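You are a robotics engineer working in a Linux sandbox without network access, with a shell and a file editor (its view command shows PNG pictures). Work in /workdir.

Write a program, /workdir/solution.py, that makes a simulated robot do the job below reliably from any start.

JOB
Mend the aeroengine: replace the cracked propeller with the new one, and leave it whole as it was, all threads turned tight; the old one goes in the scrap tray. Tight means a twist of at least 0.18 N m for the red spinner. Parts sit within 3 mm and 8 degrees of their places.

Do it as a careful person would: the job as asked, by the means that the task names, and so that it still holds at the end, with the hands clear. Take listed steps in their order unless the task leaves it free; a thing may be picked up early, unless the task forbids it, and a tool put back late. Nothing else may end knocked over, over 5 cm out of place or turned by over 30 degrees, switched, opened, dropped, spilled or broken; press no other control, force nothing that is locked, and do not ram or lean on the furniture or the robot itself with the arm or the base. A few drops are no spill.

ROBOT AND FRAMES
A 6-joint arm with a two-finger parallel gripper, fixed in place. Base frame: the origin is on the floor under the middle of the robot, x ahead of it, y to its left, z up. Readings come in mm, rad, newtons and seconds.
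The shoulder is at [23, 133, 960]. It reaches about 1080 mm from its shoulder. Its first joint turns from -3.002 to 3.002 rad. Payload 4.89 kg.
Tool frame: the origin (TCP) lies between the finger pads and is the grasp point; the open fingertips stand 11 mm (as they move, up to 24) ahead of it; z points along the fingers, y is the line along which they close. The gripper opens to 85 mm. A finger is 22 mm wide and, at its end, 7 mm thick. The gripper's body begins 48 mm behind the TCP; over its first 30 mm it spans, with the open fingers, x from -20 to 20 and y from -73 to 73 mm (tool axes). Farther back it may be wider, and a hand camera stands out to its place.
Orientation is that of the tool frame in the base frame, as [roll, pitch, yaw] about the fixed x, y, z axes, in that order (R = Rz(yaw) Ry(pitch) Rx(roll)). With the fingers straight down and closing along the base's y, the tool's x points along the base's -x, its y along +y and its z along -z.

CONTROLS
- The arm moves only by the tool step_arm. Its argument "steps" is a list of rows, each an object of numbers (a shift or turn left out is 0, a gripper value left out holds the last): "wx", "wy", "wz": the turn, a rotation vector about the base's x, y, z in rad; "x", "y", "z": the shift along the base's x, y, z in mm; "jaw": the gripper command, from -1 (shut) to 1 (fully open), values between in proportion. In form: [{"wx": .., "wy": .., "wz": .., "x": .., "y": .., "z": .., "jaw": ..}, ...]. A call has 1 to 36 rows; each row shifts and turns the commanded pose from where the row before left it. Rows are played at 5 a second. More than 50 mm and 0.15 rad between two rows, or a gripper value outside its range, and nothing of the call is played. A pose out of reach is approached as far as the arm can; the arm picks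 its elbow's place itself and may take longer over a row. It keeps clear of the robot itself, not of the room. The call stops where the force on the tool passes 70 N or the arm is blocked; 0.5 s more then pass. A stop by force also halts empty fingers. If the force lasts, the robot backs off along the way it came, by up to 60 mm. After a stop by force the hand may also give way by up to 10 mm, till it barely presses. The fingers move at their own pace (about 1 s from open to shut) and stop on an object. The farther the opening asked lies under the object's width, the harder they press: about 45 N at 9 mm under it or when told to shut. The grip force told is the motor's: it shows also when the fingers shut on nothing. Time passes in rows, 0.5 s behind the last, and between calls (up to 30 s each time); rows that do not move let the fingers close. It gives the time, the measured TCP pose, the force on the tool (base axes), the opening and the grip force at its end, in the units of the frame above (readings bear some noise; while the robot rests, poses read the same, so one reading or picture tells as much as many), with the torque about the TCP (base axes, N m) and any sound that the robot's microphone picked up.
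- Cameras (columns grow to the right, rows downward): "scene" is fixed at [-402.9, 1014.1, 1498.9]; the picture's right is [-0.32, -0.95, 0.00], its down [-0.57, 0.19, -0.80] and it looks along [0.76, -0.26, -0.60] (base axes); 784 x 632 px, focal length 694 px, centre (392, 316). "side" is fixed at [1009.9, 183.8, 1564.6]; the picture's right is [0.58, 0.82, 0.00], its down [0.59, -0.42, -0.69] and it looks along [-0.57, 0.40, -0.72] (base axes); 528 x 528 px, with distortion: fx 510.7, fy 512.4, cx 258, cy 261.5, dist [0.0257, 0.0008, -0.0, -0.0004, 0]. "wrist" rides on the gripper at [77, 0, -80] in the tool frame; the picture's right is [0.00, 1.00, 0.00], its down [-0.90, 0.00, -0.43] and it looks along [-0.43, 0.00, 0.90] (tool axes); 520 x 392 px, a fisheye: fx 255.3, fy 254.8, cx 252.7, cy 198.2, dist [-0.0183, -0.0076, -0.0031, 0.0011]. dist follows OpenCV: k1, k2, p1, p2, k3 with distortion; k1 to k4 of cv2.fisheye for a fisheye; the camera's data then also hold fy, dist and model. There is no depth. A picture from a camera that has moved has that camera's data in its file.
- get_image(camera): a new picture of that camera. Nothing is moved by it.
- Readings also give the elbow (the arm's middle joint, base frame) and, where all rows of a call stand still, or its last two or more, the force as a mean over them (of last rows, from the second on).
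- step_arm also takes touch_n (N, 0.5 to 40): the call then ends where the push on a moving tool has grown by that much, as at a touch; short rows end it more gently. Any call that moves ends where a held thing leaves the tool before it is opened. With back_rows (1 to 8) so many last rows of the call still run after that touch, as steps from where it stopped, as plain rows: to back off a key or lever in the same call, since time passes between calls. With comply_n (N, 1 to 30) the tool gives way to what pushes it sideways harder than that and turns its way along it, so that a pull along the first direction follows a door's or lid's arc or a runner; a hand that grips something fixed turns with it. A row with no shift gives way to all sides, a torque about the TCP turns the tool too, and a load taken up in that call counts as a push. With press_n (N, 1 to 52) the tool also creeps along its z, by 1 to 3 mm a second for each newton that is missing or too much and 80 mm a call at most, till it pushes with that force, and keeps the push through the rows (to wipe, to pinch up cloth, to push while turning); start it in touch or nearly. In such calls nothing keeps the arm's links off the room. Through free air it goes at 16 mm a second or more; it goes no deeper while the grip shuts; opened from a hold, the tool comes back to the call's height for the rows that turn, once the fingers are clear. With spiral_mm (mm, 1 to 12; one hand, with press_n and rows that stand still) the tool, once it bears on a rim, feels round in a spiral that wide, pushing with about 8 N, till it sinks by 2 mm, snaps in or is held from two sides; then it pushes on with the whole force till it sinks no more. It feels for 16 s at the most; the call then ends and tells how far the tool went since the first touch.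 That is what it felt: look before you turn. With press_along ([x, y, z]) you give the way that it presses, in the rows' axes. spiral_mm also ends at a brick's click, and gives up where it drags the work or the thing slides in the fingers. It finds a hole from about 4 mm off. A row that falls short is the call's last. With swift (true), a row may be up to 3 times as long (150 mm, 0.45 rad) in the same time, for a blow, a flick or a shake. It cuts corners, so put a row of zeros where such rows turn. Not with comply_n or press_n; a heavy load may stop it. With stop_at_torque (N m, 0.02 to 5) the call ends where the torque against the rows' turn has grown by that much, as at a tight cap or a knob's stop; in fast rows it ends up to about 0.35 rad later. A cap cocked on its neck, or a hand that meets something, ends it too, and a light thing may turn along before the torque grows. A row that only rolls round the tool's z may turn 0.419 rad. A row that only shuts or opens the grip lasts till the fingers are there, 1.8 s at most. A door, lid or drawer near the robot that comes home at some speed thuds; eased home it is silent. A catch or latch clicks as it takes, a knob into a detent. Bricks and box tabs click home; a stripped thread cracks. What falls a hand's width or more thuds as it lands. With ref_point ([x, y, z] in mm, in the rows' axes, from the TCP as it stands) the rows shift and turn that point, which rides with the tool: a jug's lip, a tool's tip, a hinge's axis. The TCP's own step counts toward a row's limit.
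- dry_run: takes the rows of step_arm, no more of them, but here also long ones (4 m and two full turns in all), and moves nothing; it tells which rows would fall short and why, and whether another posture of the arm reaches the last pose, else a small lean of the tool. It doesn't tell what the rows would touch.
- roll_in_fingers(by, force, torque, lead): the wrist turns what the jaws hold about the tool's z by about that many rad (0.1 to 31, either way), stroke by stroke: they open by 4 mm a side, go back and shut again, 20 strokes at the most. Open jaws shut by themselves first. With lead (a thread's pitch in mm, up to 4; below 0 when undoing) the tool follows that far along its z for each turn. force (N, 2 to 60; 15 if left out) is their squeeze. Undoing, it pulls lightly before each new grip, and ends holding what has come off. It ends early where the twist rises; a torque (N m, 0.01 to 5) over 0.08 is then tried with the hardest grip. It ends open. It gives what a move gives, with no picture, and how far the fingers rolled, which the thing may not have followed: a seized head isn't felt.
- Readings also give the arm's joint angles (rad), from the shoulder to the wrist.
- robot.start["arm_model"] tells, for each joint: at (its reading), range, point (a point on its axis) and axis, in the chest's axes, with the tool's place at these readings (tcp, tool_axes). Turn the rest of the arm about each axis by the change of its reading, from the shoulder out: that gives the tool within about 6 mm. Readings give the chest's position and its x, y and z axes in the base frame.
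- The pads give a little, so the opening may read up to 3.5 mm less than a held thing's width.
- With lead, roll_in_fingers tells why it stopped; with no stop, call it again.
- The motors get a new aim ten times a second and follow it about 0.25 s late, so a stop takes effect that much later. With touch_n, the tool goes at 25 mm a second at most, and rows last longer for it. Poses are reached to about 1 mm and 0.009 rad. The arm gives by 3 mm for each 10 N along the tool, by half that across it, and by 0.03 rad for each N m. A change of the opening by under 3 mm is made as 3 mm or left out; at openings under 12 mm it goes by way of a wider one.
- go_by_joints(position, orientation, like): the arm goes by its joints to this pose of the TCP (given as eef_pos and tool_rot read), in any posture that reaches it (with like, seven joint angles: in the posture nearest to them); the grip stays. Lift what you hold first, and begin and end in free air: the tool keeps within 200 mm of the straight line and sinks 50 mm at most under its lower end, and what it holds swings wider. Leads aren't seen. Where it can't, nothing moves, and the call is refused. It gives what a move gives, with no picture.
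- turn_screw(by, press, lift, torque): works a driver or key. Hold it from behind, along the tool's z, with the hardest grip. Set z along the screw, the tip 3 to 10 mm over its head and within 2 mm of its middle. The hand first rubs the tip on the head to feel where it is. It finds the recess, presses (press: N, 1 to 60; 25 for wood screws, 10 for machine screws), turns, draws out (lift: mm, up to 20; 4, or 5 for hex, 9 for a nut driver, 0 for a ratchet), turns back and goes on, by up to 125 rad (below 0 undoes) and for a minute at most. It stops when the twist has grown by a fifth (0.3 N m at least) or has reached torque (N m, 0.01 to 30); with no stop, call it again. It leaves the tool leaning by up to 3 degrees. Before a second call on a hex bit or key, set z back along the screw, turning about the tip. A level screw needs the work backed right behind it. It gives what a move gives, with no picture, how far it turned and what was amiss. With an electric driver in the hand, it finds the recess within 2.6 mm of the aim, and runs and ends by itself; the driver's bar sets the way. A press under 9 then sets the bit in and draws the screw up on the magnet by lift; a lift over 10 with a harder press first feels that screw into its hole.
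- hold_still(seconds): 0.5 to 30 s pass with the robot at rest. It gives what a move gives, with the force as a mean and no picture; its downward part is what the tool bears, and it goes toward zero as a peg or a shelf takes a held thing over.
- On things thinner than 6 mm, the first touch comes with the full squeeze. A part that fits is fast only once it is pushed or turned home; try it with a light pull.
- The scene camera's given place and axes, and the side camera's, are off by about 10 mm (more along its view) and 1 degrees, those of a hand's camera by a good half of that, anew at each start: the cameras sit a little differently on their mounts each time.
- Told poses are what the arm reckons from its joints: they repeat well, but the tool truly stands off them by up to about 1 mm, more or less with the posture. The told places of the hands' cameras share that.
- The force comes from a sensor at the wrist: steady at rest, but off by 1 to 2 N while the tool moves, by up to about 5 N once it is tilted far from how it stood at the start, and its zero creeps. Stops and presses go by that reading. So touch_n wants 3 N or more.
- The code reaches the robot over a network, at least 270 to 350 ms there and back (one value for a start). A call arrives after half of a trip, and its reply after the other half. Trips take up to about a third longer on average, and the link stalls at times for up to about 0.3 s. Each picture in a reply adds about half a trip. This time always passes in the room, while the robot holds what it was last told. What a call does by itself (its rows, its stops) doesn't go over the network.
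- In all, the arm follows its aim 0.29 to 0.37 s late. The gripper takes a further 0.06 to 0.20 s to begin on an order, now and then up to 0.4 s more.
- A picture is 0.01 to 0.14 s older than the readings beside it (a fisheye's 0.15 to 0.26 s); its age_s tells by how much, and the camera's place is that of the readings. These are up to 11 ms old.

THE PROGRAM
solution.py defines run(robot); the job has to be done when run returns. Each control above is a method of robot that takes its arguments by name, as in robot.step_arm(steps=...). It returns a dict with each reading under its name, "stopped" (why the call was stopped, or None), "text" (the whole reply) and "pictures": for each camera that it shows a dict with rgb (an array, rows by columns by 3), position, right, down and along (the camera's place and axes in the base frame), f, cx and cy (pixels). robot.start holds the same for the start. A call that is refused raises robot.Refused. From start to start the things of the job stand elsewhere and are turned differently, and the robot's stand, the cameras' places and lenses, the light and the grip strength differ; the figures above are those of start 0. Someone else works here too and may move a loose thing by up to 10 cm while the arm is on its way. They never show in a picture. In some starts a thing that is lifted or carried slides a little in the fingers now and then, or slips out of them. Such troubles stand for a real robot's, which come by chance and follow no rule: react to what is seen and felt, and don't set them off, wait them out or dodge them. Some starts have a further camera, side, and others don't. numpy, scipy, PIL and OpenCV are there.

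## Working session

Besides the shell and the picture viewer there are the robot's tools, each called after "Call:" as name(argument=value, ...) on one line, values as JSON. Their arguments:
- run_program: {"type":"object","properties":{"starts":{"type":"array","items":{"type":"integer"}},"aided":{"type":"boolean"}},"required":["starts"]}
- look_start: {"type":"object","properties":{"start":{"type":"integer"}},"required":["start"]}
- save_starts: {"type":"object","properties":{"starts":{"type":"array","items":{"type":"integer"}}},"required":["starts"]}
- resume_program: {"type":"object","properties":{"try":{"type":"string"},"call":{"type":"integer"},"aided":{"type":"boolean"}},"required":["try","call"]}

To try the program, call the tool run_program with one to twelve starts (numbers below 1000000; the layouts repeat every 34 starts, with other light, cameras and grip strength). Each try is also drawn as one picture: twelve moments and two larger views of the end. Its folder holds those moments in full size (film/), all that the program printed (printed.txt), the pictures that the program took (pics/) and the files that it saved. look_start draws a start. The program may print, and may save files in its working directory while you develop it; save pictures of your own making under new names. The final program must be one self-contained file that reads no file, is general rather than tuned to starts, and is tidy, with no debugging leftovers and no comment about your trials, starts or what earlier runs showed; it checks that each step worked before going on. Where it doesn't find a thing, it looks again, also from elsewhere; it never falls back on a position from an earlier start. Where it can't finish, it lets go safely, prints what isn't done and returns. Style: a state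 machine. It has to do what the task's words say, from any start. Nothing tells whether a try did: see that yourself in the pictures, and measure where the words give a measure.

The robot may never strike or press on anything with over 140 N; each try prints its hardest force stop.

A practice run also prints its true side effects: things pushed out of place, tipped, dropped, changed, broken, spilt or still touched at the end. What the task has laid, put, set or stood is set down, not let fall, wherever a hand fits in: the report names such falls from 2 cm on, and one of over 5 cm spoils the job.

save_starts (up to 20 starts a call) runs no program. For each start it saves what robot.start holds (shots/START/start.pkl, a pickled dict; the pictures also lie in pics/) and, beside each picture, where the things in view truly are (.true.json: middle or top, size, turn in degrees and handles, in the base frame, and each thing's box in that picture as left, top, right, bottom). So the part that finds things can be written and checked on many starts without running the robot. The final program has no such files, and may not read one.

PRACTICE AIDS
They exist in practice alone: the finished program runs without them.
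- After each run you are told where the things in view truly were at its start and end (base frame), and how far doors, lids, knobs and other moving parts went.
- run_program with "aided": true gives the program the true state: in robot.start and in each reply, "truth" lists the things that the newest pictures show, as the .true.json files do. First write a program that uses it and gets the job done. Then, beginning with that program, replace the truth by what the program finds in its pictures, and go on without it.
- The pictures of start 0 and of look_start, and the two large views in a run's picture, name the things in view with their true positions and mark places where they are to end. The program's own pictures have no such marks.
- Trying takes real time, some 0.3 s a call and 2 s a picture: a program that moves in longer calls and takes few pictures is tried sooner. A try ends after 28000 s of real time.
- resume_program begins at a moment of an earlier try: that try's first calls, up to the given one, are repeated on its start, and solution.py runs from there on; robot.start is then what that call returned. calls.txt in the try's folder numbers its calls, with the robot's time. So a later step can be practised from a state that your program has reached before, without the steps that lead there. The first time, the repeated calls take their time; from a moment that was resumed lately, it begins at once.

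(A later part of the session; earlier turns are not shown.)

```bash
cd /workdir && cat src/65_sight.py src/70_plan.py
```

```text
# ---------------------------------------------------------------- reading the pictures

LEVEL = [4, 4, 0, 0, 0, 0.06]
WIDE = (12, 9, 6, 4, 3, 2, 1.5)
SURE, MOVED_BY = 0.82, 120.0


def best_fit(views, kind, guesses, spread, axes=None, reaches=(6, 4, 3, 2, 1.5), least=0.55, colour=0.2, margin=0.0):
    """The best of the fits from these guesses, if the pictures bear it out, and its quality.

    A later guess has to be better than an earlier one by `margin`.
    """
    best = None
    for guess in guesses:
        pose, quality = fit_pose(views, kind.model, guess, spread, axes, reaches)
        if quality > least + (margin if best else 0) and colour_match(views, kind, pose) > colour:
            best, least = pose, quality
            if quality > SURE:
                break
    return best, least


def spot_mat(views, middle, half, levels):
    """Roughly where the mat is; its y points away from the robot."""
    found = [pose for z in levels for pose in candidates(views, MAT, middle.at_height(z), half, 1)]
    if not found:
        return None
    mat = max(found, key=lambda pose: colour_match(views, MAT, pose))
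    return mat if mat.axes[:, 1] @ mat.place > 0 else mat.nudged([0, 0, 0, 0, 0, np.pi])


def fit_mat(views, mat):
    guesses = [mat.nudged([x, 0, 0, 0, 0, 0]) for x in (0, -25, 25)]
    return best_fit(views, MAT, guesses, [20, 20, 25, 0, 0, 0.08], reaches=(20, 16) + WIDE, least=0.5)[0]


def white_balance(views, mat):
    """The gains that give the mat its proper colour in these pictures."""
    face = mat.out(np.column_stack([MAT_FACE, np.zeros(len(MAT_FACE))]))
    colours = np.vstack([view.colours(face[view.sees(face)]) for view in views])
    proper = np.exp(TEAL[2] + np.array([TEAL[0], 0, TEAL[1]])) - 4
    return proper / np.median(colours[likeness(colours, TEAL) > 0.3], 0)


def find_leaflet(views, world):
    ahead = world.mat @ Pose([-MAT_HALF[0] - 80, -MAT_HALF[1], 3 - MAT_THICK])
    guesses = candidates(views, LEAFLET, ahead, (90, 110), 3, np.arange(-0.3, 0.31, 0.03))
    return best_fit(views, LEAFLET, guesses, [6, 10, 0, 0, 0, 0.04], reaches=WIDE[1:], least=0.5, colour=0.45)[0]


def find_fixture(views, world, kind, last, least):
    """Tray or engine: at first anywhere on the mat; then where it was, unless outline and colours say otherwise."""
    if last is None:
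        guesses = candidates(views, kind, world.mat, WORK_AREA, 4)
        return best_fit(views, kind, guesses, LEVEL, reaches=WIDE[1:], least=least + 0.05, colour=0.3)[0]
    pose, quality = best_fit(views, kind, [last], LEVEL, least=least, colour=0.15)
    if quality < 0.7:
        guesses = candidates(views, kind, last, (MOVED_BY, MOVED_BY), 4)
        colour = max(0.3, colour_match(views, kind, pose or last) + 0.1)
        pose = best_fit(views, kind, guesses, LEVEL, reaches=WIDE[1:], least=quality + 0.15, colour=colour)[0] or pose
    return pose and Pose(pose.place, about_z(last.yaw + wrap(pose.yaw - last.yaw, kind.period)))


def find_pin_angle(views, world):
    """The drive pins lie along the cracked propeller."""
    hub = world.engine.shifted(OLD_PROPELLER.seat * UP)
    guess = max((hub.nudged([0, 0, 0, 0, 0, a]) for a in np.arange(0, np.pi, 0.03)),
                key=lambda pose: colour_match(views, OLD, pose))
    pose, quality = fit_pose(views, blades_model, guess, [0.5, 0.5, 0.5, 0, 0, 0.06])
    return wrap(pose.yaw - hub.yaw, np.pi) if quality > 0.5 else None


def calibrate(views, world, mount, level_spread):
    """Fits the hand camera's mount, the mat and the engine to pictures from several sides."""
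    def poses(x):
        return world.mat.nudged([*x[6:9], 0, 0, x[9]]), world.engine.nudged([*x[10:12], x[8], 0, 0, x[12]])

    def layout(x):
        mat, engine = poses(x)
        for view in views:
            view.camera = view.told.nudged(mount + x[:6])
        shown = ((mat_model, mat), (engine_model, engine), (spinner_model, engine.shifted(RED_SPINNER.seat * UP)))
        return [(view, model, pose) for view in views for model, pose in shown]

    spread = [6, 6, 10, 0.012, 0.012, 0.012, 10, 10, level_spread, 0.03, 10, 10, 0.05]
    x, quality = fit_edges(layout, spread, (24, 20, 16) + WIDE + (1.5,))
    if quality < 0.6:
        raise Trouble("the pictures of the engine do not agree")
    world.mat, world.engine = poses(x)
    return mount + x[:6]


def find_on_shaft(view, world, part):
    """How far above its seat the part sits on the shaft, if it does."""
    seat = world.seat(part)
    guesses = [seat.shifted(z * UP) for z in np.arange(0, SHAFT_TOP + part.half[2] - part.seat + 3, 4)]
    spread = [0.7, 0.7, 3, 0.02, 0.02, 0 if part.round else 0.08]
    pose, _ = best_fit([view], part.kind, guesses, spread, least=0.55, colour=0.3)
    if pose is None or pose.apart(seat) > 3.5 or pose.place[2] < seat.place[2] - 3.5:
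        return None
    return max(pose.place[2] - seat.place[2], 0.0)


def fit_askew(views, world, part, spots, least, colour):
    """Fits a part that may lie at any slant."""
    if part is RED_SPINNER:
        swing, slants = [0.3, 0.15, 0], [(yaw, 1.7, 0) for yaw in np.arange(0, 2 * np.pi, 0.8)]
    elif part is HUB_PLATE:
        swing, slants = [0.2, 0.2, 0], list(product(range(6), (0.5, 1.1), [0]))
    else:
        swing, slants = [0.3, 0.1, 0.06], [(0, 0, roll) for roll in (0.35, -0.35, 0.7, -0.7, 1.15, -1.15, np.pi / 2)]
        slants += product([0], (0.3, -0.3), (0, 0.5, -0.5))
    guesses = spots + [spot @ Pose(0 * UP, axes)
                       for spot in spots for axes in Rotation.from_euler("ZYX", slants).as_matrix()]
    pose, _ = best_fit(views, part.kind, guesses, [4, 4, 3, *swing], reaches=WIDE[1:], least=least, colour=colour)
    if pose is None:
        return None
    pose, _ = fit_pose(views, part.kind.model, pose, [10, 10, 10, *swing], reaches=(3, 2, 1.5))
    middle = pose.out(part.skin[np.abs(part.skin[:, 0]) <= part.half[0]])
    return views[0].along_ray(pose, pose.place[2] + max(0, (world.floor(middle, -3) - middle[:, 2]).max()))


def fit_loose(view, world, part, spots, least, colour):
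    """Fits a part that lies about: level, or else askew."""
    flat = [view.along_ray(spot.levelled(), world.level + floor + part.half[2])
            for spot in spots for floor in (0, -MAT_THICK, TRAY_FLOOR)]
    flat = [pose for pose in flat if abs(world.resting(part, pose).place[2] - pose.place[2]) < 1]
    spread = [4, 4, 0, 0, 0, 0 if part.round else 0.06]
    pose, quality = best_fit([view], part.kind, flat, spread, least=least, colour=colour)
    if pose and quality > SURE:
        return pose
    return fit_askew([view], world, part, spots, quality + (0.08 if pose else 0), colour) or pose


def find_loose(view, world, part, area=WORK_AREA):
    """A loose part: where it was last, or else anywhere in the area round the mat's middle, off the engine."""
    last = world.loose.get(part)
    pose = last and fit_loose(view, world, part, [last], 0.62, 0.15)
    if pose is None:
        yaws = [last.yaw - world.mat.yaw] if last and part.round else None
        spots = candidates([view], part.kind, world.mat.shifted(part.half[2] * UP), area, 4, yaws)
        hidden = FOOT_RADIUS + (part.half[1] if part.round else 0)
        spots = [spot for spot in spots if spot.apart(world.engine) > FOOT_RADIUS and
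                 view.along_ray(spot, world.level + ROCKER_PLACE[2]).apart(world.engine) > hidden]
        pose = fit_loose(view, world, part, spots, 0.72, 0.35)
    return pose


def find_fallen(views, world, part):
    """A part that has fallen on the engine: sought where pictures from several sides agree on its colour."""
    points = world.engine.place + np.moveaxis(np.mgrid[-140:141:4, -140:141:4, 0:140:4], 0, -1)
    colour = part.kind.pattern[0][1]
    solid = np.mean([likeness(view.colours(points), colour) * view.sees(points) for view in views], 0)
    solid = gaussian_filter(solid, part.half[1] / 12) - gaussian_filter(solid, part.half[1] / 3)

    def line(yaw, pitch):
        axes = about_z(yaw) @ turn([0, pitch, 0])
        shifts = np.round(np.outer(np.arange(-16, 17, 2), axes[:, 0])).astype(int)
        score = sum(np.roll(solid, shift, (0, 1, 2)) for shift in shifts)
        return -score.max(), Pose(points[np.unravel_index(score.argmax(), score.shape)], axes)

    if part.round:
        peaks = solid == maximum_filter(solid, 5)
        options = zip(-solid[peaks], map(Pose, points[peaks]))
    else:
        options = [min((line(yaw, pitch) for yaw in np.arange(0, np.pi, 0.13)), key=lambda option: option[0])
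                   for pitch in np.arange(-1, 1.1, 0.2)]
    return fit_askew(views, world, part, cheapest(options)[:8], 0.6, 0.3)


def squeezed(grip, by_blade):
    """The part's pose in the tool frame once the pads have centred it; they turn a blade on edge."""
    axes = grip.axes
    if by_blade:
        along = grip.into([0, 0, fingertip(0)])[0]
        pitch = np.sign(along) * np.interp(abs(along), BLADE[:, 0], BLADE[:, 3])
        chord = axes @ [0, np.cos(pitch), np.sin(pitch)]
        axes = turn(tipping(chord, unit(chord * [1, 0, 1]))) @ axes
    return Pose(grip.place * [1, 0, 1], axes)


def find_in_hand(view, tool, part, grip):
    """The part's pose in the tool frame; the pads may have squared it, and it may have slid between them."""
    across = grip.axes[:, 1]
    flush = tipping(across, np.array([0, np.sign(across[1]), 0]))
    if part.round:
        flush = tipping(grip.axes[:, 2], unit(grip.axes[:, 2] * [1, 0, 1]))
    grips = [Pose(grip.place * [1, 0, 1], turn(share * flush) @ grip.axes)
             for share in ((1, 0.5, 0) if np.linalg.norm(flush) > 0.1 else (1,))]
    slides = [(0, 0, 0), *np.vstack([np.eye(3), -np.eye(3)]) * (5, 5, 0.15), (0, 0, 0.3), (0, 0, -0.3)]
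    guesses = [(tool @ held).nudged([x, 0, z, 0, pitch, 0], tool.axes) for x, z, pitch in slides for held in grips]
    spread = [3, 0.7, 2, 0.01 if len(grips) == 1 else 0.1, 0.03 if part.round else 0.1, 0 if part.round else 0.01]
    pose, _ = best_fit([view], part.kind, guesses, spread, tool.axes, WIDE[1:], least=0.5, colour=0.0, margin=0.15)
    return pose and tool.inverse() @ pose


# ---------------------------------------------------------------- planning

GRASP_ROOM, TRAVEL_ROOM = 4.0, 10.0
APPROACH, TOE, LEAST_BITE = 55.0, 2.0, 3.0
PLAYS = (18.0, 10.0)
LEANS, TIPPED = (0.9, 0.6, 0.3), 0.15
PITCHES, ROLLS = np.radians(np.arange(-50, 51, 10)), np.radians(np.arange(-21, 22, 7))
CLUTTER_FROM, CLUTTER_HEIGHT = 150.0, 50.0


@dataclass
class Station:
    """Where the tool takes a part or lets it go, how wide the fingers open there, and how far they drag it."""
    tool: Pose
    opening: float
    slide: np.ndarray = None

    def matches(self, other):
        change = self.tool.inverse() @ other.tool
        return np.linalg.norm(change.place) < 4 and np.linalg.norm(angle_of(change.axes)) < 0.1 and \
            abs(self.opening - other.opening) < 3


class Planner:
    def __init__(self, arm, world):
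        self.arm, self.world = arm, world
        self.last_parking = Pose(np.zeros(3))

    def rooms(self, tool, gap, solids, load=None):
        """How far hand, wrist and load keep off each obstacle and the bench; minus infinity if out of reach."""
        spare, roll, links = self.arm.posture(tool)
        if spare < SPARE_REACH or abs(roll) > ROLL_LIMIT:
            return np.full(len(solids) + 1, -np.inf)
        balls = hand_balls(round(gap))
        if load is not None:
            balls = np.vstack([balls, np.column_stack([load, np.zeros(len(load))])])
        points, radii = np.vstack([tool.out(balls[:, :3]), links[:, :3]]), np.append(balls[:, 3], links[:, 3])
        _, back, height = self.world.mat.into(points).T
        over_bench = (height - radii - CLUTTER_HEIGHT * (back + radii > CLUTTER_FROM))[radii > 0]
        return np.array([(solid(points) - radii).min() for solid in solids] + [over_bench.min()])

    def winding(self, tool):
        """A cost for turning the last joint far from its middle, or from where it is."""
        roll = self.arm.posture(tool)[1]
        return 0.02 * abs(roll) + 0.006 * abs(roll - self.arm.posture(self.arm.tool)[1])

    def first_clear(self, stations, solids, load=None, room=GRASP_ROOM):
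        """The first of these stations that the hand can come to along its fingers."""
        for station in stations:
            way = (station.tool.backed(3), self.arm.behind(station.tool, APPROACH), station.tool.backed(APPROACH / 2))
            if all(self.rooms(tool, station.opening, solids, load).min() > room for tool in way):
                return station
        return None

    def release(self, tools, width, solids, load=None):
        return self.first_clear((Station(tool, width + play) for tool in tools for play in PLAYS), solids, load)

    def route(self, goal, load=None):
        """Stops on the lowest clear way to the goal."""
        arm, start, solids = self.arm, self.arm.tool, self.world.obstacles()
        ends = np.array([self.rooms(pose, arm.gap, solids, load) for pose in (start, goal)])
        needed = np.where(np.isfinite(ends), np.minimum(ends - 1, TRAVEL_ROOM), TRAVEL_ROOM).min(0)

        def clear(first, second):
            return all((self.rooms(pose, arm.gap, solids, load) > needed).all()
                       for pose in arm.way(first, second, 12, 0.12))

        def exits(pose, other, z):
            """Poses up there that it gets to freely; pulling in or leaning gains reach."""
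            inward, rise = arm.inward(pose), max(z - pose.place[2], 0)
            onward = (other.place - pose.place) * [1, 1, 0] / max(pose.apart(other), 1)
            asides = ((0 * UP, 0), (25 * inward, 0), (0 * UP, 0.15), (60 * inward, 0), (0 * UP, 0.3), (120 * inward, 0),
                      (30 * onward, 0), (70 * onward, 0))
            stops = (pose.nudged([*(rise * way + aside), *(lean * np.cross(UP, inward))], np.eye(3))
                     for aside, lean in asides for way in (UP, pose.axes[:, 2] / pose.axes[2, 2]))
            return islice((stop for stop in stops if clear(pose, stop)), 5)

        if clear(start, goal):
            return [goal]
        for z in self.world.level + np.array([120, 150, 170, 190, 220, 260]):
            for first, second in product(exits(start, goal, z), exits(goal, start, z)):
                if clear(first, second):
                    return [first, second, goal]
        raise Trouble("there is no clear way")

    def retreat(self):
        """How far the hand may back off along its fingers without brushing the leaflet."""
        tool, solids = self.arm.tool, self.world.leaflet_solids()
        distances = np.arange(0, APPROACH + 1, 5)
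        rooms = np.array([self.rooms(self.arm.behind(tool, d), self.arm.gap, solids).min() for d in distances])
        return distances[rooms >= min(rooms[0], GRASP_ROOM)].max()

    def viewpoint(self, place, height, roll, load=None):
        """A pose from which the hand camera looks down on the place."""
        solids = self.world.obstacles()
        for pull, more in product(range(0, 200, 20), (0, 0.4, -0.4)):
            tool = self.arm.upright([*place[:2], self.world.level + height], roll + more)
            tool = tool.shifted(pull * self.arm.inward(tool) - 20 * tool.axes[:, 0])
            if self.rooms(tool, self.arm.gap, solids, load).min() > 1.5 * TRAVEL_ROOM:
                return tool
        raise Trouble("there is no place to look from")

    def reach_down(self, tool, gaps, lowest):
        """The tool moved along its fingers till their tips are just over the floor, and not under `lowest`."""
        corners = tool.out(np.vstack([fingertip_corners(gap).reshape(-1, 3) for gap in gaps]))
        floor = np.maximum(self.world.floor(corners, 2.0) + 0.5, lowest)
        return tool.backed((floor - corners[:, 2]).max() / -tool.axes[2, 2])

    def pinch(self, part, pose, tool, play, on_blade):
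        """The grasp along this tool pose, and how deep the pads bite."""
        core = pose.out(part.core)
        x, y, _ = tool.into(core).T
        between = np.abs(x) < 11
        width = np.ptp(y[between])
        lowest = core[between, 2].min() + (-10 if on_blade else TOE + (part is RED_SPINNER))
        tool = self.reach_down(tool, (0 if on_blade else width, width + play), lowest)
        depth = np.where(between, fingertip(width) - tool.into(core)[:, 2], -1.0)
        if on_blade or depth.max() <= 0:  # a blade turns on edge between the pads
            return Station(tool, width + play), depth.max() / 2
        bites = [depth[side * y > (side * y[depth > 0]).max() - 0.5].max() for side in (-1, 1)]
        return Station(tool, width + play), min(bites)

    def grasps(self, part, pose, leans, offsets=(0,)):
        """Grasps across the part, at these offsets from its middle; the squarest and deepest come first."""
        faces = pose.axes.T[2 if part.round else 1:]
        top = max(np.vstack([faces, -faces]), key=lambda face: face[2])
        lying, tipped = part.round and pose.tilt > 1, not part.round and np.abs(faces[:, 2]).min() > TIPPED
        yaws = np.arctan2(top[1], top[0]) + np.array([0, np.pi]) if lying else pose.yaw + np.array(part.turns)
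        options = []
        for (pitch, roll), yaw, play, offset in product(leans, yaws, PLAYS, offsets):
            if offset and roll and not self.world.propped(pose):
                continue
            tool = Pose(pose.out([offset, 0, 0]), about_z(yaw) @ turn([roll, 0, 0]) @ turn([0, pitch, 0]) @ DOWN)
            if tipped:  # the low finger has to come first, or the hub slides off its ledge
                tool = tool.shifted(-1.5 * unit(top * [1, 1, 0]))
            station, bite = self.pinch(part, pose, tool, play, offset != 0)
            bite *= np.cos(pitch)
            askew = np.arccos(np.clip(-top @ tool.axes[:, 2], -1, 1)) + abs(top @ tool.axes[:, 1])
            cost = askew - 0.2 * min(bite, 7) + self.winding(tool) - 0.01 * play
            cost += abs(offset) / 100 + (bool(offset) != tipped)
            options += [(cost, station)] if bite > LEAST_BITE else []
        return cheapest(options)

    def square_grasp(self, part, pose=None, room=GRASP_ROOM):
        """A grasp from straight above, for a part that lies level and no lower than the mat."""
        pose = pose or self.world.pose_of(part)
        if pose.tilt > TIPPED or pose.place[2] < self.world.level + part.half[2] - 2:
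            return None
        return self.first_clear(self.grasps(part, pose, [(0, 0)]), self.world.obstacles(but=part), room=room)

    def grasp(self, part):
        """A grasp from straight above, or else with the hand leaning, or by a blade."""
        station = self.square_grasp(part)
        if station or part in self.world.stack:
            return station
        rolls, offsets = ([0], [0]) if part.round else (ROLLS, (0, 48, -48, 62, -62))
        stations = self.grasps(part, self.world.loose[part], product(PITCHES, rolls), offsets)
        return self.first_clear(stations, self.world.obstacles(but=part))

    def spare_reach(self, place):
        return min(self.arm.posture(self.arm.upright(place + (APPROACH + 20) * UP))[0], 15)

    def slides(self, part):
        """Free slides that bring a hemmed-in propeller to where it can be taken, or at least more into the open."""
        world = self.world
        pose, solids = world.loose[part], world.obstacles(but=part)
        skin, hub = pose.out(part.skin), pose.out(ring(part.half[1] + 2, 0, 12))
        needed = [min(solid(skin).min() - 1, 0) for solid in solids]

        def free(shift):
            way = np.linspace(np.zeros(3), shift, 16)[:, None]
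            step = world.floor(hub + way) - world.floor(pose.place)
            return step.max() <= 0 and abs(world.mat.into(pose.place + shift)[1]) < MAT_HALF[1] and \
                all(solid((skin + way).reshape(-1, 3)).min() > least for solid, least in zip(solids, needed))

        def cost(shift):
            room = min(solid(pose.place + shift + np.outer(np.arange(0, 260, 10), UP)).min() for solid in solids)
            return 0.1 * np.linalg.norm(shift) - min(room, 95) - self.spare_reach(pose.place + shift)

        def takeable(shift):
            stations = self.grasps(part, pose.shifted(shift), product(PITCHES[1::2], [0]), (0, 62, -62))
            return self.first_clear(stations, solids, room=TRAVEL_ROOM)

        ways = ring(1, 0, 24) @ about_z(pose.yaw).T
        shifts = (length * way for length in (8, 14, 22, 32, 45, 60, 80, 110, 150, 190) for way in ways)
        shifts = sorted(filter(free, shifts), key=cost)
        yield from (shift for shift in shifts if takeable(shift))
        yield from (shift for shift in shifts if cost(shift) < cost(np.zeros(3)) - 3)

    def hooks(self, pose):
        """Leaning poses that set a corner of the shut fingers in a propeller's bore."""
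        for lean, side, yaw in product((0.6, 0.75, 0.9), ring(1, 0, 8)[1::2], np.radians(np.arange(0, 360, 20))):
            axes = about_z(yaw) @ turn(lean * side) @ DOWN
            corners = fingertip_corners(0).reshape(-1, 3) @ axes.T
            yield Pose(pose.out(HUB_HALF[2] * UP) - corners[corners[:, 2].argmin()], axes)

    def prods(self, pose, end):
        """Poses that set the shut fingers squarely behind a blade's tip."""
        for pitch, roll, quarter in product(PITCHES[1:-1], ROLLS[::2], range(4)):
            axes = about_z(pose.yaw) @ turn([0, pitch, 0]) @ turn([roll, 0, 0]) @ about_z(quarter * np.pi / 2) @ DOWN
            yield self.reach_down(Pose(pose.out([end * (BLADE_REACH + 18), 0, 0]), axes), (0,), -np.inf)

    def dragging(self, part):
        """The pose from which the shut fingers drag the part by its bore or push it lengthwise, and the slide."""
        pose, solids = self.world.loose[part], self.world.obstacles(but=part)

        def clear(tool):
            return self.first_clear([Station(tool, 0)], solids)

        hooks, backward, forward = (cheapest((tool.tilt + self.winding(tool), tool) for tool in tools if clear(tool))
                                    for tools in (self.hooks(pose), self.prods(pose, 1), self.prods(pose, -1)))
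        for slide in self.slides(part) if (hooks or backward or forward) and not self.world.propped(pose) else ():
            lengthwise = unit(slide) @ about_z(pose.yaw)[:, 0]
            for tool in hooks + (forward if lengthwise > 0.99 else backward if lengthwise < -0.99 else []):
                if all(clear(tool.shifted(t * slide)) for t in (1, 0.5, 0.25, 0.75)):
                    return Station(tool, 0, slide)
        return None

    def mounting(self, part, grip):
        """The pose that has the held part on its seat."""
        seat = self.world.seat(part)
        tools = [seat.nudged([0, 0, 0, 0, 0, angle]) @ grip.inverse() for angle in part.turns]
        if not part.round or part is RED_SPINNER:
            tools.sort(key=self.winding)
        return self.release(tools, 2 * part.half[1], self.world.obstacles())

    def placing(self, part, grip, target, most_lean):
        """The pose that sets the held part down at the target, as level as the hand's lean allows."""
        if not part.round:  # a propeller gives way about its long axis first, and either face may come up
            _, across, up = -grip.axes[2]
            upright, play = np.arctan2(across, up), np.arccos(min(1, np.cos(most_lean) / np.hypot(across, up)))
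            flat = upright - wrap(upright, np.pi)
            target = target.nudged([0, 0, 0, np.clip(flat, upright - play, upright + play), 0, 0])
        lean = tipping((target @ grip.inverse()).axes[:, 2], -UP)
        excess = max(0.0, 1 - most_lean / max(np.linalg.norm(lean), 1e-6))
        tool = Pose(target.place, turn(excess * lean) @ target.axes) @ grip.inverse()
        points = tool.out(np.vstack([grip.out(part.skin), *fingertip_corners(self.arm.gap)]))
        return tool.shifted((self.world.floor(target.place) - points[:, 2].min()) * UP)

    def scrapping(self, part, grip):
        """The pose that lays the held propeller along the scrap tray."""
        options = []
        for y, roll, angle, lean in product((0, 7, -7, 13, -13), (0, 0.14, -0.14, 0.26, -0.26), part.turns, LEANS):
            target = self.world.tray.nudged([0, y, 0, roll, 0, 0]).nudged([0, 0, 0, 0, 0, angle])
            tool = self.placing(part, grip, target, lean)
            options.append((abs(y) / 100 + abs(roll) - lean + self.winding(tool), tool))
        return self.release(cheapest(options), self.arm.gap + 1, self.world.obstacles(), grip.out(part.skin))

    def free_places(self, part, held, solids):
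        """Level poses of the part on the mat, the roomiest and handiest first."""
        world = self.world
        yaws = [held.yaw] if part.round else held.yaw + np.radians(np.arange(-90, 90, 15))
        options = []
        for x, y in product(np.arange(-250, 251, 12.5), np.arange(-80, 81, 10)):
            place = Pose(world.mat.out([x, y, part.half[2]]))
            handy = self.spare_reach(place.place) - 0.06 * place.apart(self.arm.tool)
            handy += 10 * (place.apart(self.last_parking) < 1)
            for target in (Pose(place.place, about_z(yaw)) for yaw in yaws):
                outline = target.out(part.skin[::3] * [1, 1, 0])
                margin = world.mat_margin(outline).min()
                if margin > 8:
                    room = min(solid(np.vstack([outline, outline + 60 * UP])).min() for solid in solids)
                    cost = 4 * abs(wrap(target.yaw - held.yaw)) - handy - min(room, 70) - 0.6 * min(margin, 60)
                    options += [(cost, target)] if room > 12 else []
        return cheapest(options)

    def parking(self, part, grip):
        """The pose that sets the held part down on a free stretch of the mat, where it is easy to take again."""
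        solids = self.world.obstacles() + [box(self.world.tray, 0, (*TRAY_HALF, TRAY_HEIGHT))]
        targets = self.free_places(part, (self.arm.tool @ grip).levelled(), solids)
        for lean, room, target in product(LEANS, (TRAVEL_ROOM, GRASP_ROOM), targets):
            tools = [self.placing(part, grip, target.nudged([0, 0, 0, 0, 0, angle]), lean) for angle in part.turns]
            station = self.release(tools, max(self.arm.gap + 1, 2 * part.half[1]), solids)
            if station and self.square_grasp(part, target, room):
                self.last_parking = target
                return station
        return None

    def laying(self, part, grip):
        """The cracked propeller goes in the tray if it is held fit for that; all else is parked."""
        return part is OLD_PROPELLER and self.scrapping(part, grip) or self.parking(part, grip)
```

```bash
cd /workdir && cat src/80_job.py; cat devhook.py
```

```text
# ---------------------------------------------------------------- the job

TIGHT_TWIST, TWIST_AIM = 0.23, 0.3  # N m; 0.18 is asked for, and the readings are noisy
SEAT_PLAY, SQUARE = 2.5, 0.07
MOST_STEPS, MOST_TROUBLES = 150, 14


class Job:
    """The state machine: each state is a method that returns the next one."""

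    def __init__(self, robot):
        self.robot = robot
        self.arm, self.world = Arm(robot), World()
        self.plan = Planner(self.arm, self.world)
        self.start_height = self.arm.tool.place[2]
        self.whole_mat = None  # a picture of it
        self.part = None  # the part being worked on
        self.grip = None  # its pose in the tool frame while it is held
        self.lifted = set()  # the parts that have been in the hand
        self.measured = self.held_well = self.scrapped = self.tight = False

    @property
    def load(self):
        return None if self.grip is None else self.grip.out(self.part.skin)

    def travel(self, goal):
        for stop in self.plan.route(goal, self.load):
            self.arm.go(stop)

    def look_at(self, place, height=175, roll=0.0):
        self.travel(self.plan.viewpoint(place, height, roll, self.load))
        return self.arm.look()

    def look_round(self):
        """Pictures of the engine from three sides."""
        return [self.look_at(self.world.engine.place, 205, roll) for roll in (-1.5, 1.5, 0)]

    def overview(self, mat, along, z):
        """A picture of the mat from its near side."""
        tool = Pose([*mat.out([along, -40, 0])[:2], z], about_z(mat.yaw - np.pi / 2) @ DOWN)
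        while self.arm.posture(tool)[0] < 5 * SPARE_REACH:
            tool = tool.shifted(10 * self.arm.inward(tool))
        self.arm.go(tool, 40)
        return self.arm.look()

    def first_sights(self):
        """Sets of pictures to look for the mat in: the fixed cameras, then the hand's from several sides."""
        pictures = self.robot.start["pictures"]
        for name in ("scene", "side"):
            if name in pictures:
                yield [View(pictures[name]), View(pictures["wrist"])]
        for bearing in (0.0, 0.8, 1.6, -0.8):
            self.arm.go(self.arm.upright([*(about_z(bearing) @ [650, 0, 0])[:2], self.start_height]), 40)
            yield [self.arm.look()]

    def survey(self):
        """Finds the mat from high up, where two pictures tell its level, then the engine on it."""
        arm, world = self.arm, self.world
        for views in self.first_sights():
            rough = spot_mat(views, Pose([300, 0, 0]), (700, 1000), arm.shoulder[2] - np.arange(20, 321, 40))
            if rough is None:
                continue
            views = [self.overview(rough, along, self.start_height) for along in (-120, 120)]
            rough = spot_mat(views, rough, (250, 250), rough.place[2] + np.arange(-120, 121, 20))
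            world.mat = rough and fit_mat(views, rough)
            if world.mat:
                break
        else:
            raise Trouble("the mat is not to be seen")
        arm.gains *= white_balance(views, world.mat)
        self.whole_mat = self.overview(world.mat, 0, world.level + 280)
        world.engine = find_fixture([self.whole_mat], world, ENGINE, None, 0.4)
        if world.engine is None:
            raise Trouble("the engine is not to be seen")
        world.leaflet = find_leaflet([self.whole_mat], world)
        return self.measure

    def feel_spinner(self):
        """Touches the spinner's tip with the shut fingers; returns how much higher it is than reckoned."""
        arm = self.arm
        top = self.world.seat(RED_SPINNER).place + SPINNER_HALF * UP
        above = arm.upright(top + 22 * UP)
        while arm.posture(above.backed(fingertip(0)))[0] < 4 * SPARE_REACH and above.tilt < 0.3:
            above = above.nudged([0, 0, 0, 0, -0.03, 0])
        self.travel(above.nudged([0, 3.5, -fingertip(0), 0, 0, 0]))
        arm.set_gap(0)
        if not arm.feel(44):
            raise Trouble("the spinner was not felt")
        rise = arm.tool.out([0, 0, fingertip(0)])[2] - top[2]
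        arm.go(arm.tool.backed(8), 8)
        arm.set_gap(FULL_GAP)
        return rise

    def measure(self):
        arm, world = self.arm, self.world
        views = self.look_round()
        world.engine = find_fixture(views[-1:], world, ENGINE, world.engine, 0.4) or world.engine
        views.insert(0, self.whole_mat)
        arm.mount = calibrate(views, world, arm.mount, 10)
        rise = self.feel_spinner() * UP
        world.mat, world.engine = world.mat.shifted(rise), world.engine.shifted(rise)
        views.append(arm.look())
        arm.mount = calibrate(views, world, arm.mount, 0)
        pin_angle = find_pin_angle(views, world)
        if pin_angle is None:
            raise Trouble("the cracked propeller is not to be seen on the engine")
        world.pin_angle, world.leaflet = pin_angle, find_leaflet(views, world)
        world.tray = find_fixture(views[:1], world, TRAY, None, 0.45)
        self.measured = True
        return self.choose

    def refresh(self, view):
        """Follows whatever the picture shows; anything loose may have been moved."""
        world = self.world
        engine = find_fixture([view], world, ENGINE, world.engine, 0.45) if view.shows(world.engine) else None
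        world.engine = engine or world.engine
        if world.tray and view.shows(world.tray):
            world.tray = find_fixture([view], world, TRAY, world.tray, 0.45) or world.tray
        world.leaflet = world.leaflet or find_leaflet([view], world)
        for part, last in list(world.loose.items()):
            pose = find_loose(view, world, part) if view.shows(last) else None
            if pose:
                world.loose[part] = pose
            elif part is self.part:
                world.forget(part)
        return engine is not None

    def choose(self):
        world, plan = self.world, self.plan
        top = next(reversed(world.stack), None)
        self.part = next((part for part in PARTS if world.pose_of(part) is None), None)
        if self.part or world.tray is None:
            return self.find
        unseated = top and (not self.tight if top is RED_SPINNER else world.stack[top] > SEAT_PLAY)
        awkward = NEW_PROPELLER in world.loose and not plan.square_grasp(NEW_PROPELLER)
        if awkward and (not world.stack or plan.grasp(NEW_PROPELLER) or plan.dragging(NEW_PROPELLER)):
            self.part = NEW_PROPELLER  # it is laid out handily first, if need be once the engine is bare
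        elif OLD_PROPELLER in world.stack or unseated:
            self.part = top
        else:
            self.part = world.wanted if self.scrapped else OLD_PROPELLER
        return self.grasp if self.part else self.inspect

    def find(self):
        """Looks for a missing part, or the tray, all along the mat and from several sides."""
        world, part = self.world, self.part
        places = [world.mat.out([x, 0, 0]) for x in (-230, -80, 70, 220)]
        places.sort(key=lambda place: np.linalg.norm(place - self.arm.tool.place) if part else -world.mat.into(place)[0])
        self.arm.set_gap(FULL_GAP)
        for roll, area in ((0, WORK_AREA), (1.4, WORK_AREA + 70), (-1.4, WORK_AREA + 140)):
            for place in places:
                if self.spot(self.look_at(place, 175, roll), area):
                    return self.choose
            pose = part in self.lifted and find_fallen(self.look_round(), world, part)
            if pose:
                world.loose[part] = pose
                return self.choose
        raise Trouble(f"the {part.kind.name if part else TRAY.name} is not to be seen")

    def spot(self, view, area):
        """Tells whether the picture shows what is missing, lying about or on the shaft."""
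        world, part = self.world, self.part
        self.refresh(view)
        if part is None:
            world.tray = find_fixture([view], world, TRAY, None, 0.45)
            return world.tray is not None
        pose = find_loose(view, world, part, area)
        if pose:
            world.loose[part] = pose
        elif view.shows(world.engine) and all(other.seat < part.seat for other in world.stack):
            above = find_on_shaft(view, world, part)
            if above is not None:
                world.stack[part] = above
        return world.pose_of(part) is not None

    def approach(self, plan, hover):
        """Goes over the planned station and looks, until the plan holds still or has been mended thrice."""
        arm, station = self.arm, plan()
        for looks_left in (3, 2, 1, 0):
            if station is None:
                raise Trouble(f"the hand has no room for the {self.part.kind.name}")
            if self.grip is None and abs(arm.gap - station.opening) > 3:
                arm.set_gap(station.opening)
            self.travel(hover(station.tool))
            if looks_left:
                self.look_again(station)
                before, station = station, plan()
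                if station and station.matches(before):
                    break
        arm.settle(hover(station.tool))
        return station

    def look_again(self, station):
        view = self.arm.look()
        if self.grip is not None:
            self.follow_grip(view)
        engine_seen = self.refresh(view)
        if self.grip is None and self.world.pose_of(self.part) is None:
            raise Trouble(f"the {self.part.kind.name} is gone from its place")
        if not engine_seen and station.tool.apart(self.world.engine) < PLATE_RADIUS:
            raise Trouble("the engine is gone from its place")

    def follow_grip(self, view):
        grip = find_in_hand(view, self.arm.tool, self.part, self.grip)
        self.grip = grip or self.grip
        self.held_well = grip is not None and grip.tilt < SQUARE and abs(grip.place[0]) < 9 and \
            grip.place[2] < fingertip(self.arm.gap) + 0.5

    def grasp(self):
        arm, world, part = self.arm, self.world, self.part
        if part in world.loose and not part.round and self.plan.grasp(part) is None:
            return self.drag
        station = self.approach(lambda: self.plan.grasp(part), lambda tool: arm.behind(tool, APPROACH))
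        if arm.move(station.tool, 5, touch_n=6) and np.linalg.norm(station.tool.place - arm.tool.place) > 3:
            raise Trouble(f"the fingers met something beside the {part.kind.name}")
        grip = arm.tool.inverse() @ world.pose_of(part)
        if part is RED_SPINNER and part in world.stack:
            self.tight = False
            if not any("come off" in arm.roll(-1, 30, torque) for torque in (0.4, 0.6)):
                raise Trouble("the spinner does not come off")
        by_blade = abs(grip.into([0, 0, fingertip(0)])[0]) > BLADE[1, 0]
        on_edge = abs(grip.axes[1, 2]) > 0.7
        if not arm.close(BLADE_THICK if by_blade else 2 * part.half[2 if on_edge else 1]):
            raise Trouble(f"the fingers missed the {part.kind.name}")
        self.grip = squeezed(grip, by_blade)
        self.scrapped &= part is not OLD_PROPELLER
        self.lifted.add(part)
        world.forget(part)
        arm.draw_back(APPROACH)
        self.follow_grip(arm.look())
        return self.deliver

    def drag(self):
        """Slides a hemmed-in propeller into the open with a fingertip."""
        arm, part = self.arm, self.part
        station = self.approach(lambda: self.plan.dragging(part), lambda tool: arm.behind(tool, APPROACH))
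        arm.go(station.tool.shifted(8 * UP), 5, touch_n=5)
        if not arm.feel(16):
            raise Trouble(f"the fingertip missed the {part.kind.name}")
        arm.go(arm.tool.shifted(station.slide), 5, press_n=6, press_along=[0, 0, -1])
        self.world.loose[part] = self.world.loose[part].shifted(station.slide)
        arm.go(arm.tool.shifted(15 * UP), 5)
        arm.draw_back(APPROACH)
        self.refresh(arm.look())
        return self.choose

    def deliver(self):
        return self.mount if self.part is self.world.wanted and self.scrapped and self.held_well else self.set_down

    def let_go(self, opening):
        self.arm.set_gap(opening)
        self.grip = None

    def set_down(self):
        arm, world, part = self.arm, self.world, self.part
        station = self.approach(lambda: self.plan.laying(part, self.grip), lambda tool: arm.behind(tool, APPROACH))
        arm.go(station.tool.shifted(14 * UP), 5, touch_n=5)
        if not arm.feel(30):
            raise Trouble(f"the {part.kind.name} met no ground")
        world.loose[part] = world.resting(part, arm.tool @ self.grip)
        sink = abs(arm.tool.axes[2, 1]) * (station.opening - arm.gap) / 2
        if sink > 2:  # the lower finger of a leaning hand needs room to open
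            arm.go(arm.tool.shifted((sink - 1) * UP), 5)
        self.let_go(station.opening)
        arm.draw_back(APPROACH)
        self.refresh(arm.look())
        if part is OLD_PROPELLER:
            self.scrapped = world.in_tray(part)
        return self.choose

    def mount(self):
        arm, world, part = self.arm, self.world, self.part
        clear = SHAFT_TOP + 14 - (part.seat - part.half[2])
        station = self.approach(lambda: self.plan.mounting(part, self.grip), lambda tool: tool.shifted(clear * UP))
        if not self.held_well:
            return self.set_down
        seated = station.tool.place[2] + (THREAD_LENGTH if part is RED_SPINNER else 0.0)
        if not arm.feel(clear + 6):
            raise Trouble(f"the {part.kind.name} missed the shaft")
        for attempt in range(5):
            if arm.tool.place[2] < seated + SEAT_PLAY:
                break
            if attempt == 4 or arm.tool.apart(station.tool) > 6:
                raise Trouble(f"the {part.kind.name} does not go down the shaft")
            arm.stay(press_n=8, spiral_mm=4)
        if part is RED_SPINNER:
            return self.tighten
        world.stack[part] = 0.0
        self.let_go(station.opening)
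        arm.draw_back(APPROACH)
        return self.choose

    def tighten(self):
        """Runs the spinner down with a light grip, then turns it tight with the wrist."""
        arm, world = self.arm, self.world
        self.grip, world.stack[RED_SPINNER] = None, 0.0
        for _ in range(3):
            station = self.plan.grasp(RED_SPINNER)
            if station is None or "twist" not in arm.roll(1, 10, 0.06):
                break
            arm.go(station.tool, 14, touch_n=6)
            self.tight = arm.twist(2 * SPINNER_RADIUS, TWIST_AIM) > TIGHT_TWIST
            self.let_go(station.opening)
            if self.tight:
                arm.draw_back(APPROACH)
                return self.choose
        raise Trouble("the spinner does not get tight")

    def inspect(self):
        """The stack is as high as it was, and the cracked propeller lies in the tray."""
        world = self.world
        self.refresh(self.look_at(world.engine.place, 205))
        if abs(self.feel_spinner()) > SEAT_PLAY:
            self.tight = False
            raise Trouble("the spinner is not home")
        self.part = OLD_PROPELLER
        self.refresh(self.look_at(world.tray.place, 205))
        self.scrapped = world.in_tray(OLD_PROPELLER)
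        if not self.scrapped:
            raise Trouble("the cracked propeller is not in the tray")
        print("The new propeller is on, the spinner is tight and the cracked propeller lies in the tray.")
        return None

    def recover(self):
        """Backs off and looks at how things stand."""
        arm, world = self.arm, self.world
        arm.stay(6)
        if self.grip is None or not arm.held:
            self.let_go(max(arm.gap, 2 * PLATE_RADIUS + PLAYS[1]))
        if world.engine and arm.tool.place[2] < world.level + SHAFT_TOP + APPROACH:
            arm.draw_back(self.plan.retreat())
        if not self.measured:
            return self.survey
        self.part = self.part if self.grip else None
        self.refresh(self.look_at(world.engine.place, 205))
        return self.deliver if self.grip else self.choose

    def seek_free_place(self):
        station = self.plan.parking(self.part, self.grip)
        if station:
            self.travel(self.arm.behind(station.tool, APPROACH))

    def give_up(self):
        """Sets down what the hand holds, opens it and says what is left to do."""
        arm, world = self.arm, self.world
        steps = [self.seek_free_place, lambda: arm.feel(200)] if self.grip else []
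        for step in steps + [lambda: self.let_go(arm.gap + PLAYS[1]), lambda: arm.draw_back(APPROACH)]:
            try:
                step()
            except (Trouble, self.robot.Refused) as trouble:
                print(f"Trouble in letting go: {trouble}.")
        undone = [f"mounting the {part.kind.name}" for part in MENDED
                  if OLD_PROPELLER in world.stack or world.stack.get(part, np.inf) > SEAT_PLAY]
        undone += [] if self.tight else ["tightening the spinner"]
        undone += [] if self.scrapped else ["scrapping the cracked propeller"]
        print("Not done:", ", ".join(undone) or "the last check")


def run(robot):
    job = Job(robot)
    state, steps, troubles = job.survey, 0, 0
    while state:
        steps += 1
        if steps > MOST_STEPS or troubles > MOST_TROUBLES:
            state = job.give_up
        try:
            state = state()
        except (Trouble, robot.Refused) as trouble:
            print(f"Trouble in {state.__name__}: {trouble}.")
            state, troubles = job.recover, troubles + 1


# ======== dev hooks
import pickle as _pk, sys as _sys, time as _time, traceback as _tb
np.set_printoptions(suppress=True, precision=1, linewidth=250)
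_S = dict(n=0, truth={}, t=0, arm=None, call=0, prev={})
_LOG = open('log.txt', 'w', buffering=1)
def log(*a): print('%5.0f #%d' % (_S['t'], _S['call']), *a, file=_LOG)
def _fmt(x):
    if isinstance(x, Pose): return 'P%s%s' % (x.place, np.degrees(Rotation.from_matrix(x.axes).as_euler('xyz')))
    if isinstance(x, Part): return x.kind.name
    if isinstance(x, Kind): return x.name
    if isinstance(x, Station): return "S(%s o%.0f)" % (_fmt(x.tool), x.opening)
    if isinstance(x, (float, np.floating)): return '%.2f' % x
    if isinstance(x, np.ndarray): return str(x) if len(x) != 3 else str(x.round(2).tolist())
    if isinstance(x, (str, bool, int, type(None))): return str(x)
    if callable(x): return getattr(x, '__name__', '')
    return ''
class _Spy:
    def __init__(s, r): s.r = r; s.start = r.start; s.Refused = r.Refused; s._t(r.start)
    def _t(s, o):
        tr = o.get('truth') or []
        if isinstance(tr, dict): tr = tr.get('things', [])
        for t in tr:
            n = t['name']; c = np.array(t.get('centre', t.get('top'))); p = _S['truth'].get(n); _S['truth'][n] = t
            if p and (np.linalg.norm(c - p.get('centre', p.get('top'))) > 2.5 or p.get('tilt') != t.get('tilt')) and 'moves' not in t and n != 'scrap tray': log('      TRUTH', n, c, t.get('yaw'), t.get('tilt'))
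    def __getattr__(s, name):
        def f(**k):
            o = getattr(s.r, name)(**k); _S['call'] += 1; _S['t'] = o.get('t', _S['t'])
            if any(w in o['text'] for w in ('thud', 'crack', 'click', 'sound')): log('      SOUND', [l for l in o['text'].splitlines() if any(w in l for w in ('thud', 'crack', 'click', 'sound'))])
            if name == 'get_image':
                s._t(o); a = _S['arm']; pic = o['pictures'][k['camera']]; tool = View(pic).told @ a.camera_on_tool.inverse()
                _pk.dump(dict(pic=pic, p=tool.place, R=tool.axes, gap=a.gap, mount=a.mount, gains=a.gains.copy(), truth=dict(_S['truth']), world=_snap()), open('%03d.pkl' % _S['n'], 'wb')); log('    pic', _S['n'], _fmt(tool)); _S['n'] += 1
            elif o.get('stopped') or name != 'step_arm' or len(k) > 1 or 'jaw' in k['steps'][0] or list(k['steps'][0]) == ['wz']:
                log('    ', name, {a: b for a, b in k.items() if a != 'steps'}, np.array(o['eef_pos']), 'gap', o['finger_gap'], o['gripper_force'], 'F', o['force'], 'Mz', o['moment'][2], o.get('fingers rolled', ''), str(o.get('stopped') or '')[:70])
            return o
        return f
def _snap():
    w = _S.get('world'); f = lambda p: None if p is None else (p.place, p.axes)
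    return w and dict(mat=f(w.mat), tray=f(w.tray), leaflet=f(w.leaflet), engine=f(w.engine), pin_angle=w.pin_angle, stack=[p.kind.name for p in w.stack], loose={k.kind.name: f(p) for k, p in w.loose.items()})
def _trace(f, pre=False):
    def g(*a, **k):
        t = _time.process_time(); _S['q'] = []
        if pre: log('==', f.__name__, *filter(None, map(_fmt, a)))
        try: r = f(*a, **k)
        except Trouble as e: log('  !!', f.__name__, e); raise
        if not pre: log('  ', f.__name__, *filter(None, map(_fmt, a)), '->', _fmt(r), ' '.join(_S['q'][:8]), '(%.1fs)' % (_time.process_time() - t))
        return r
    g.__name__ = f.__name__
    return g
_fe = fit_edges
def fit_edges(*a):
    r = _fe(*a); _S.setdefault('q', []).append('q%.2f' % r[1]); return r
for _n in 'white_balance spot_mat fit_mat find_leaflet find_fixture find_pin_angle calibrate find_on_shaft find_loose find_fallen find_in_hand'.split(): globals()[_n] = _trace(globals()[_n])
for _n in ("grasp", "parking", "mounting", "scrapping", "way_out", "dragging"):
    if hasattr(Planner, _n): setattr(Planner, _n, _trace(getattr(Planner, _n)))
for _n in 'survey measure choose find drag grasp set_down mount tighten inspect recover give_up'.split():
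    if hasattr(Job, _n): setattr(Job, _n, _trace(getattr(Job, _n), True))
Arm.twist = _trace(Arm.twist)
_ai, _wi = Arm.__init__, World.__init__
def _ai2(s, r): _S['arm'] = s; _ai(s, r)
def _wi2(s): _S['world'] = s; _wi(s)
Arm.__init__, World.__init__ = _ai2, _wi2
_run = run
def run(robot):
    try: _run(_Spy(robot))
    except Exception: log(_tb.format_exc()); print(_tb.format_exc()[-600:])
```

```bash
cd /workdir && ls runs | tail -5; sed -n 1,400p runs/040_start111/log.txt | grep -n -E "#4[2-9] |#6[5-9] |#8[2-5] " | cut -c1-220
```

```text
036_start111
037_start111
038_start111
039_start111
040_start111
66:  386 #43      step_arm {'touch_n': 6} [471.6 724.3 815.5] gap 42.9 0.0 F [0.5, 1.0, 0.5] Mz 0.0  
67:  388 #44      step_arm {} [471.3 724.4 815.5] gap 24.9 40.0 F [1.2, 1.2, 0.8] Mz -0.02  
68:  390 #45   !! grasp the fingers missed the cracked propeller
69:  390 #45 == recover
70:  394 #47      step_arm {} [471.2 724.3 815.4] gap 43.5 0.0 F [0.9, 1.1, 0.0] Mz -0.03  
71:  398 #49      step_arm {'touch_n': 7} [467.  740.5 861.3] gap 43.5 0.0 F [0.4, 0.7, -0.9] Mz 0.0  
98:  428 #65      step_arm {'touch_n': 6} [471.5 725.4 815.8] gap 43.5 0.1 F [0.9, 1.1, -0.2] Mz -0.01  
99:  430 #66      step_arm {} [471.4 725.5 816. ] gap 24.9 39.7 F [1.1, 1.2, 0.1] Mz -0.01  
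100:  431 #67   !! grasp the fingers missed the cracked propeller
101:  431 #67 == recover
102:  436 #69      step_arm {} [471.4 725.4 816. ] gap 43.5 0.0 F [0.6, 1.0, -0.1] Mz 0.01  
120:  462 #82      step_arm {'touch_n': 6} [469.6 736.  815.3] gap 43.5 0.1 F [0.7, 0.4, -0.8] Mz 0.02  
121:  464 #83      step_arm {} [469.6 736.1 815.4] gap 24.4 39.8 F [0.8, 0.3, -1.0] Mz 0.0  
122:  466 #84   !! grasp the fingers missed the cracked propeller
123:  466 #84 == recover
```

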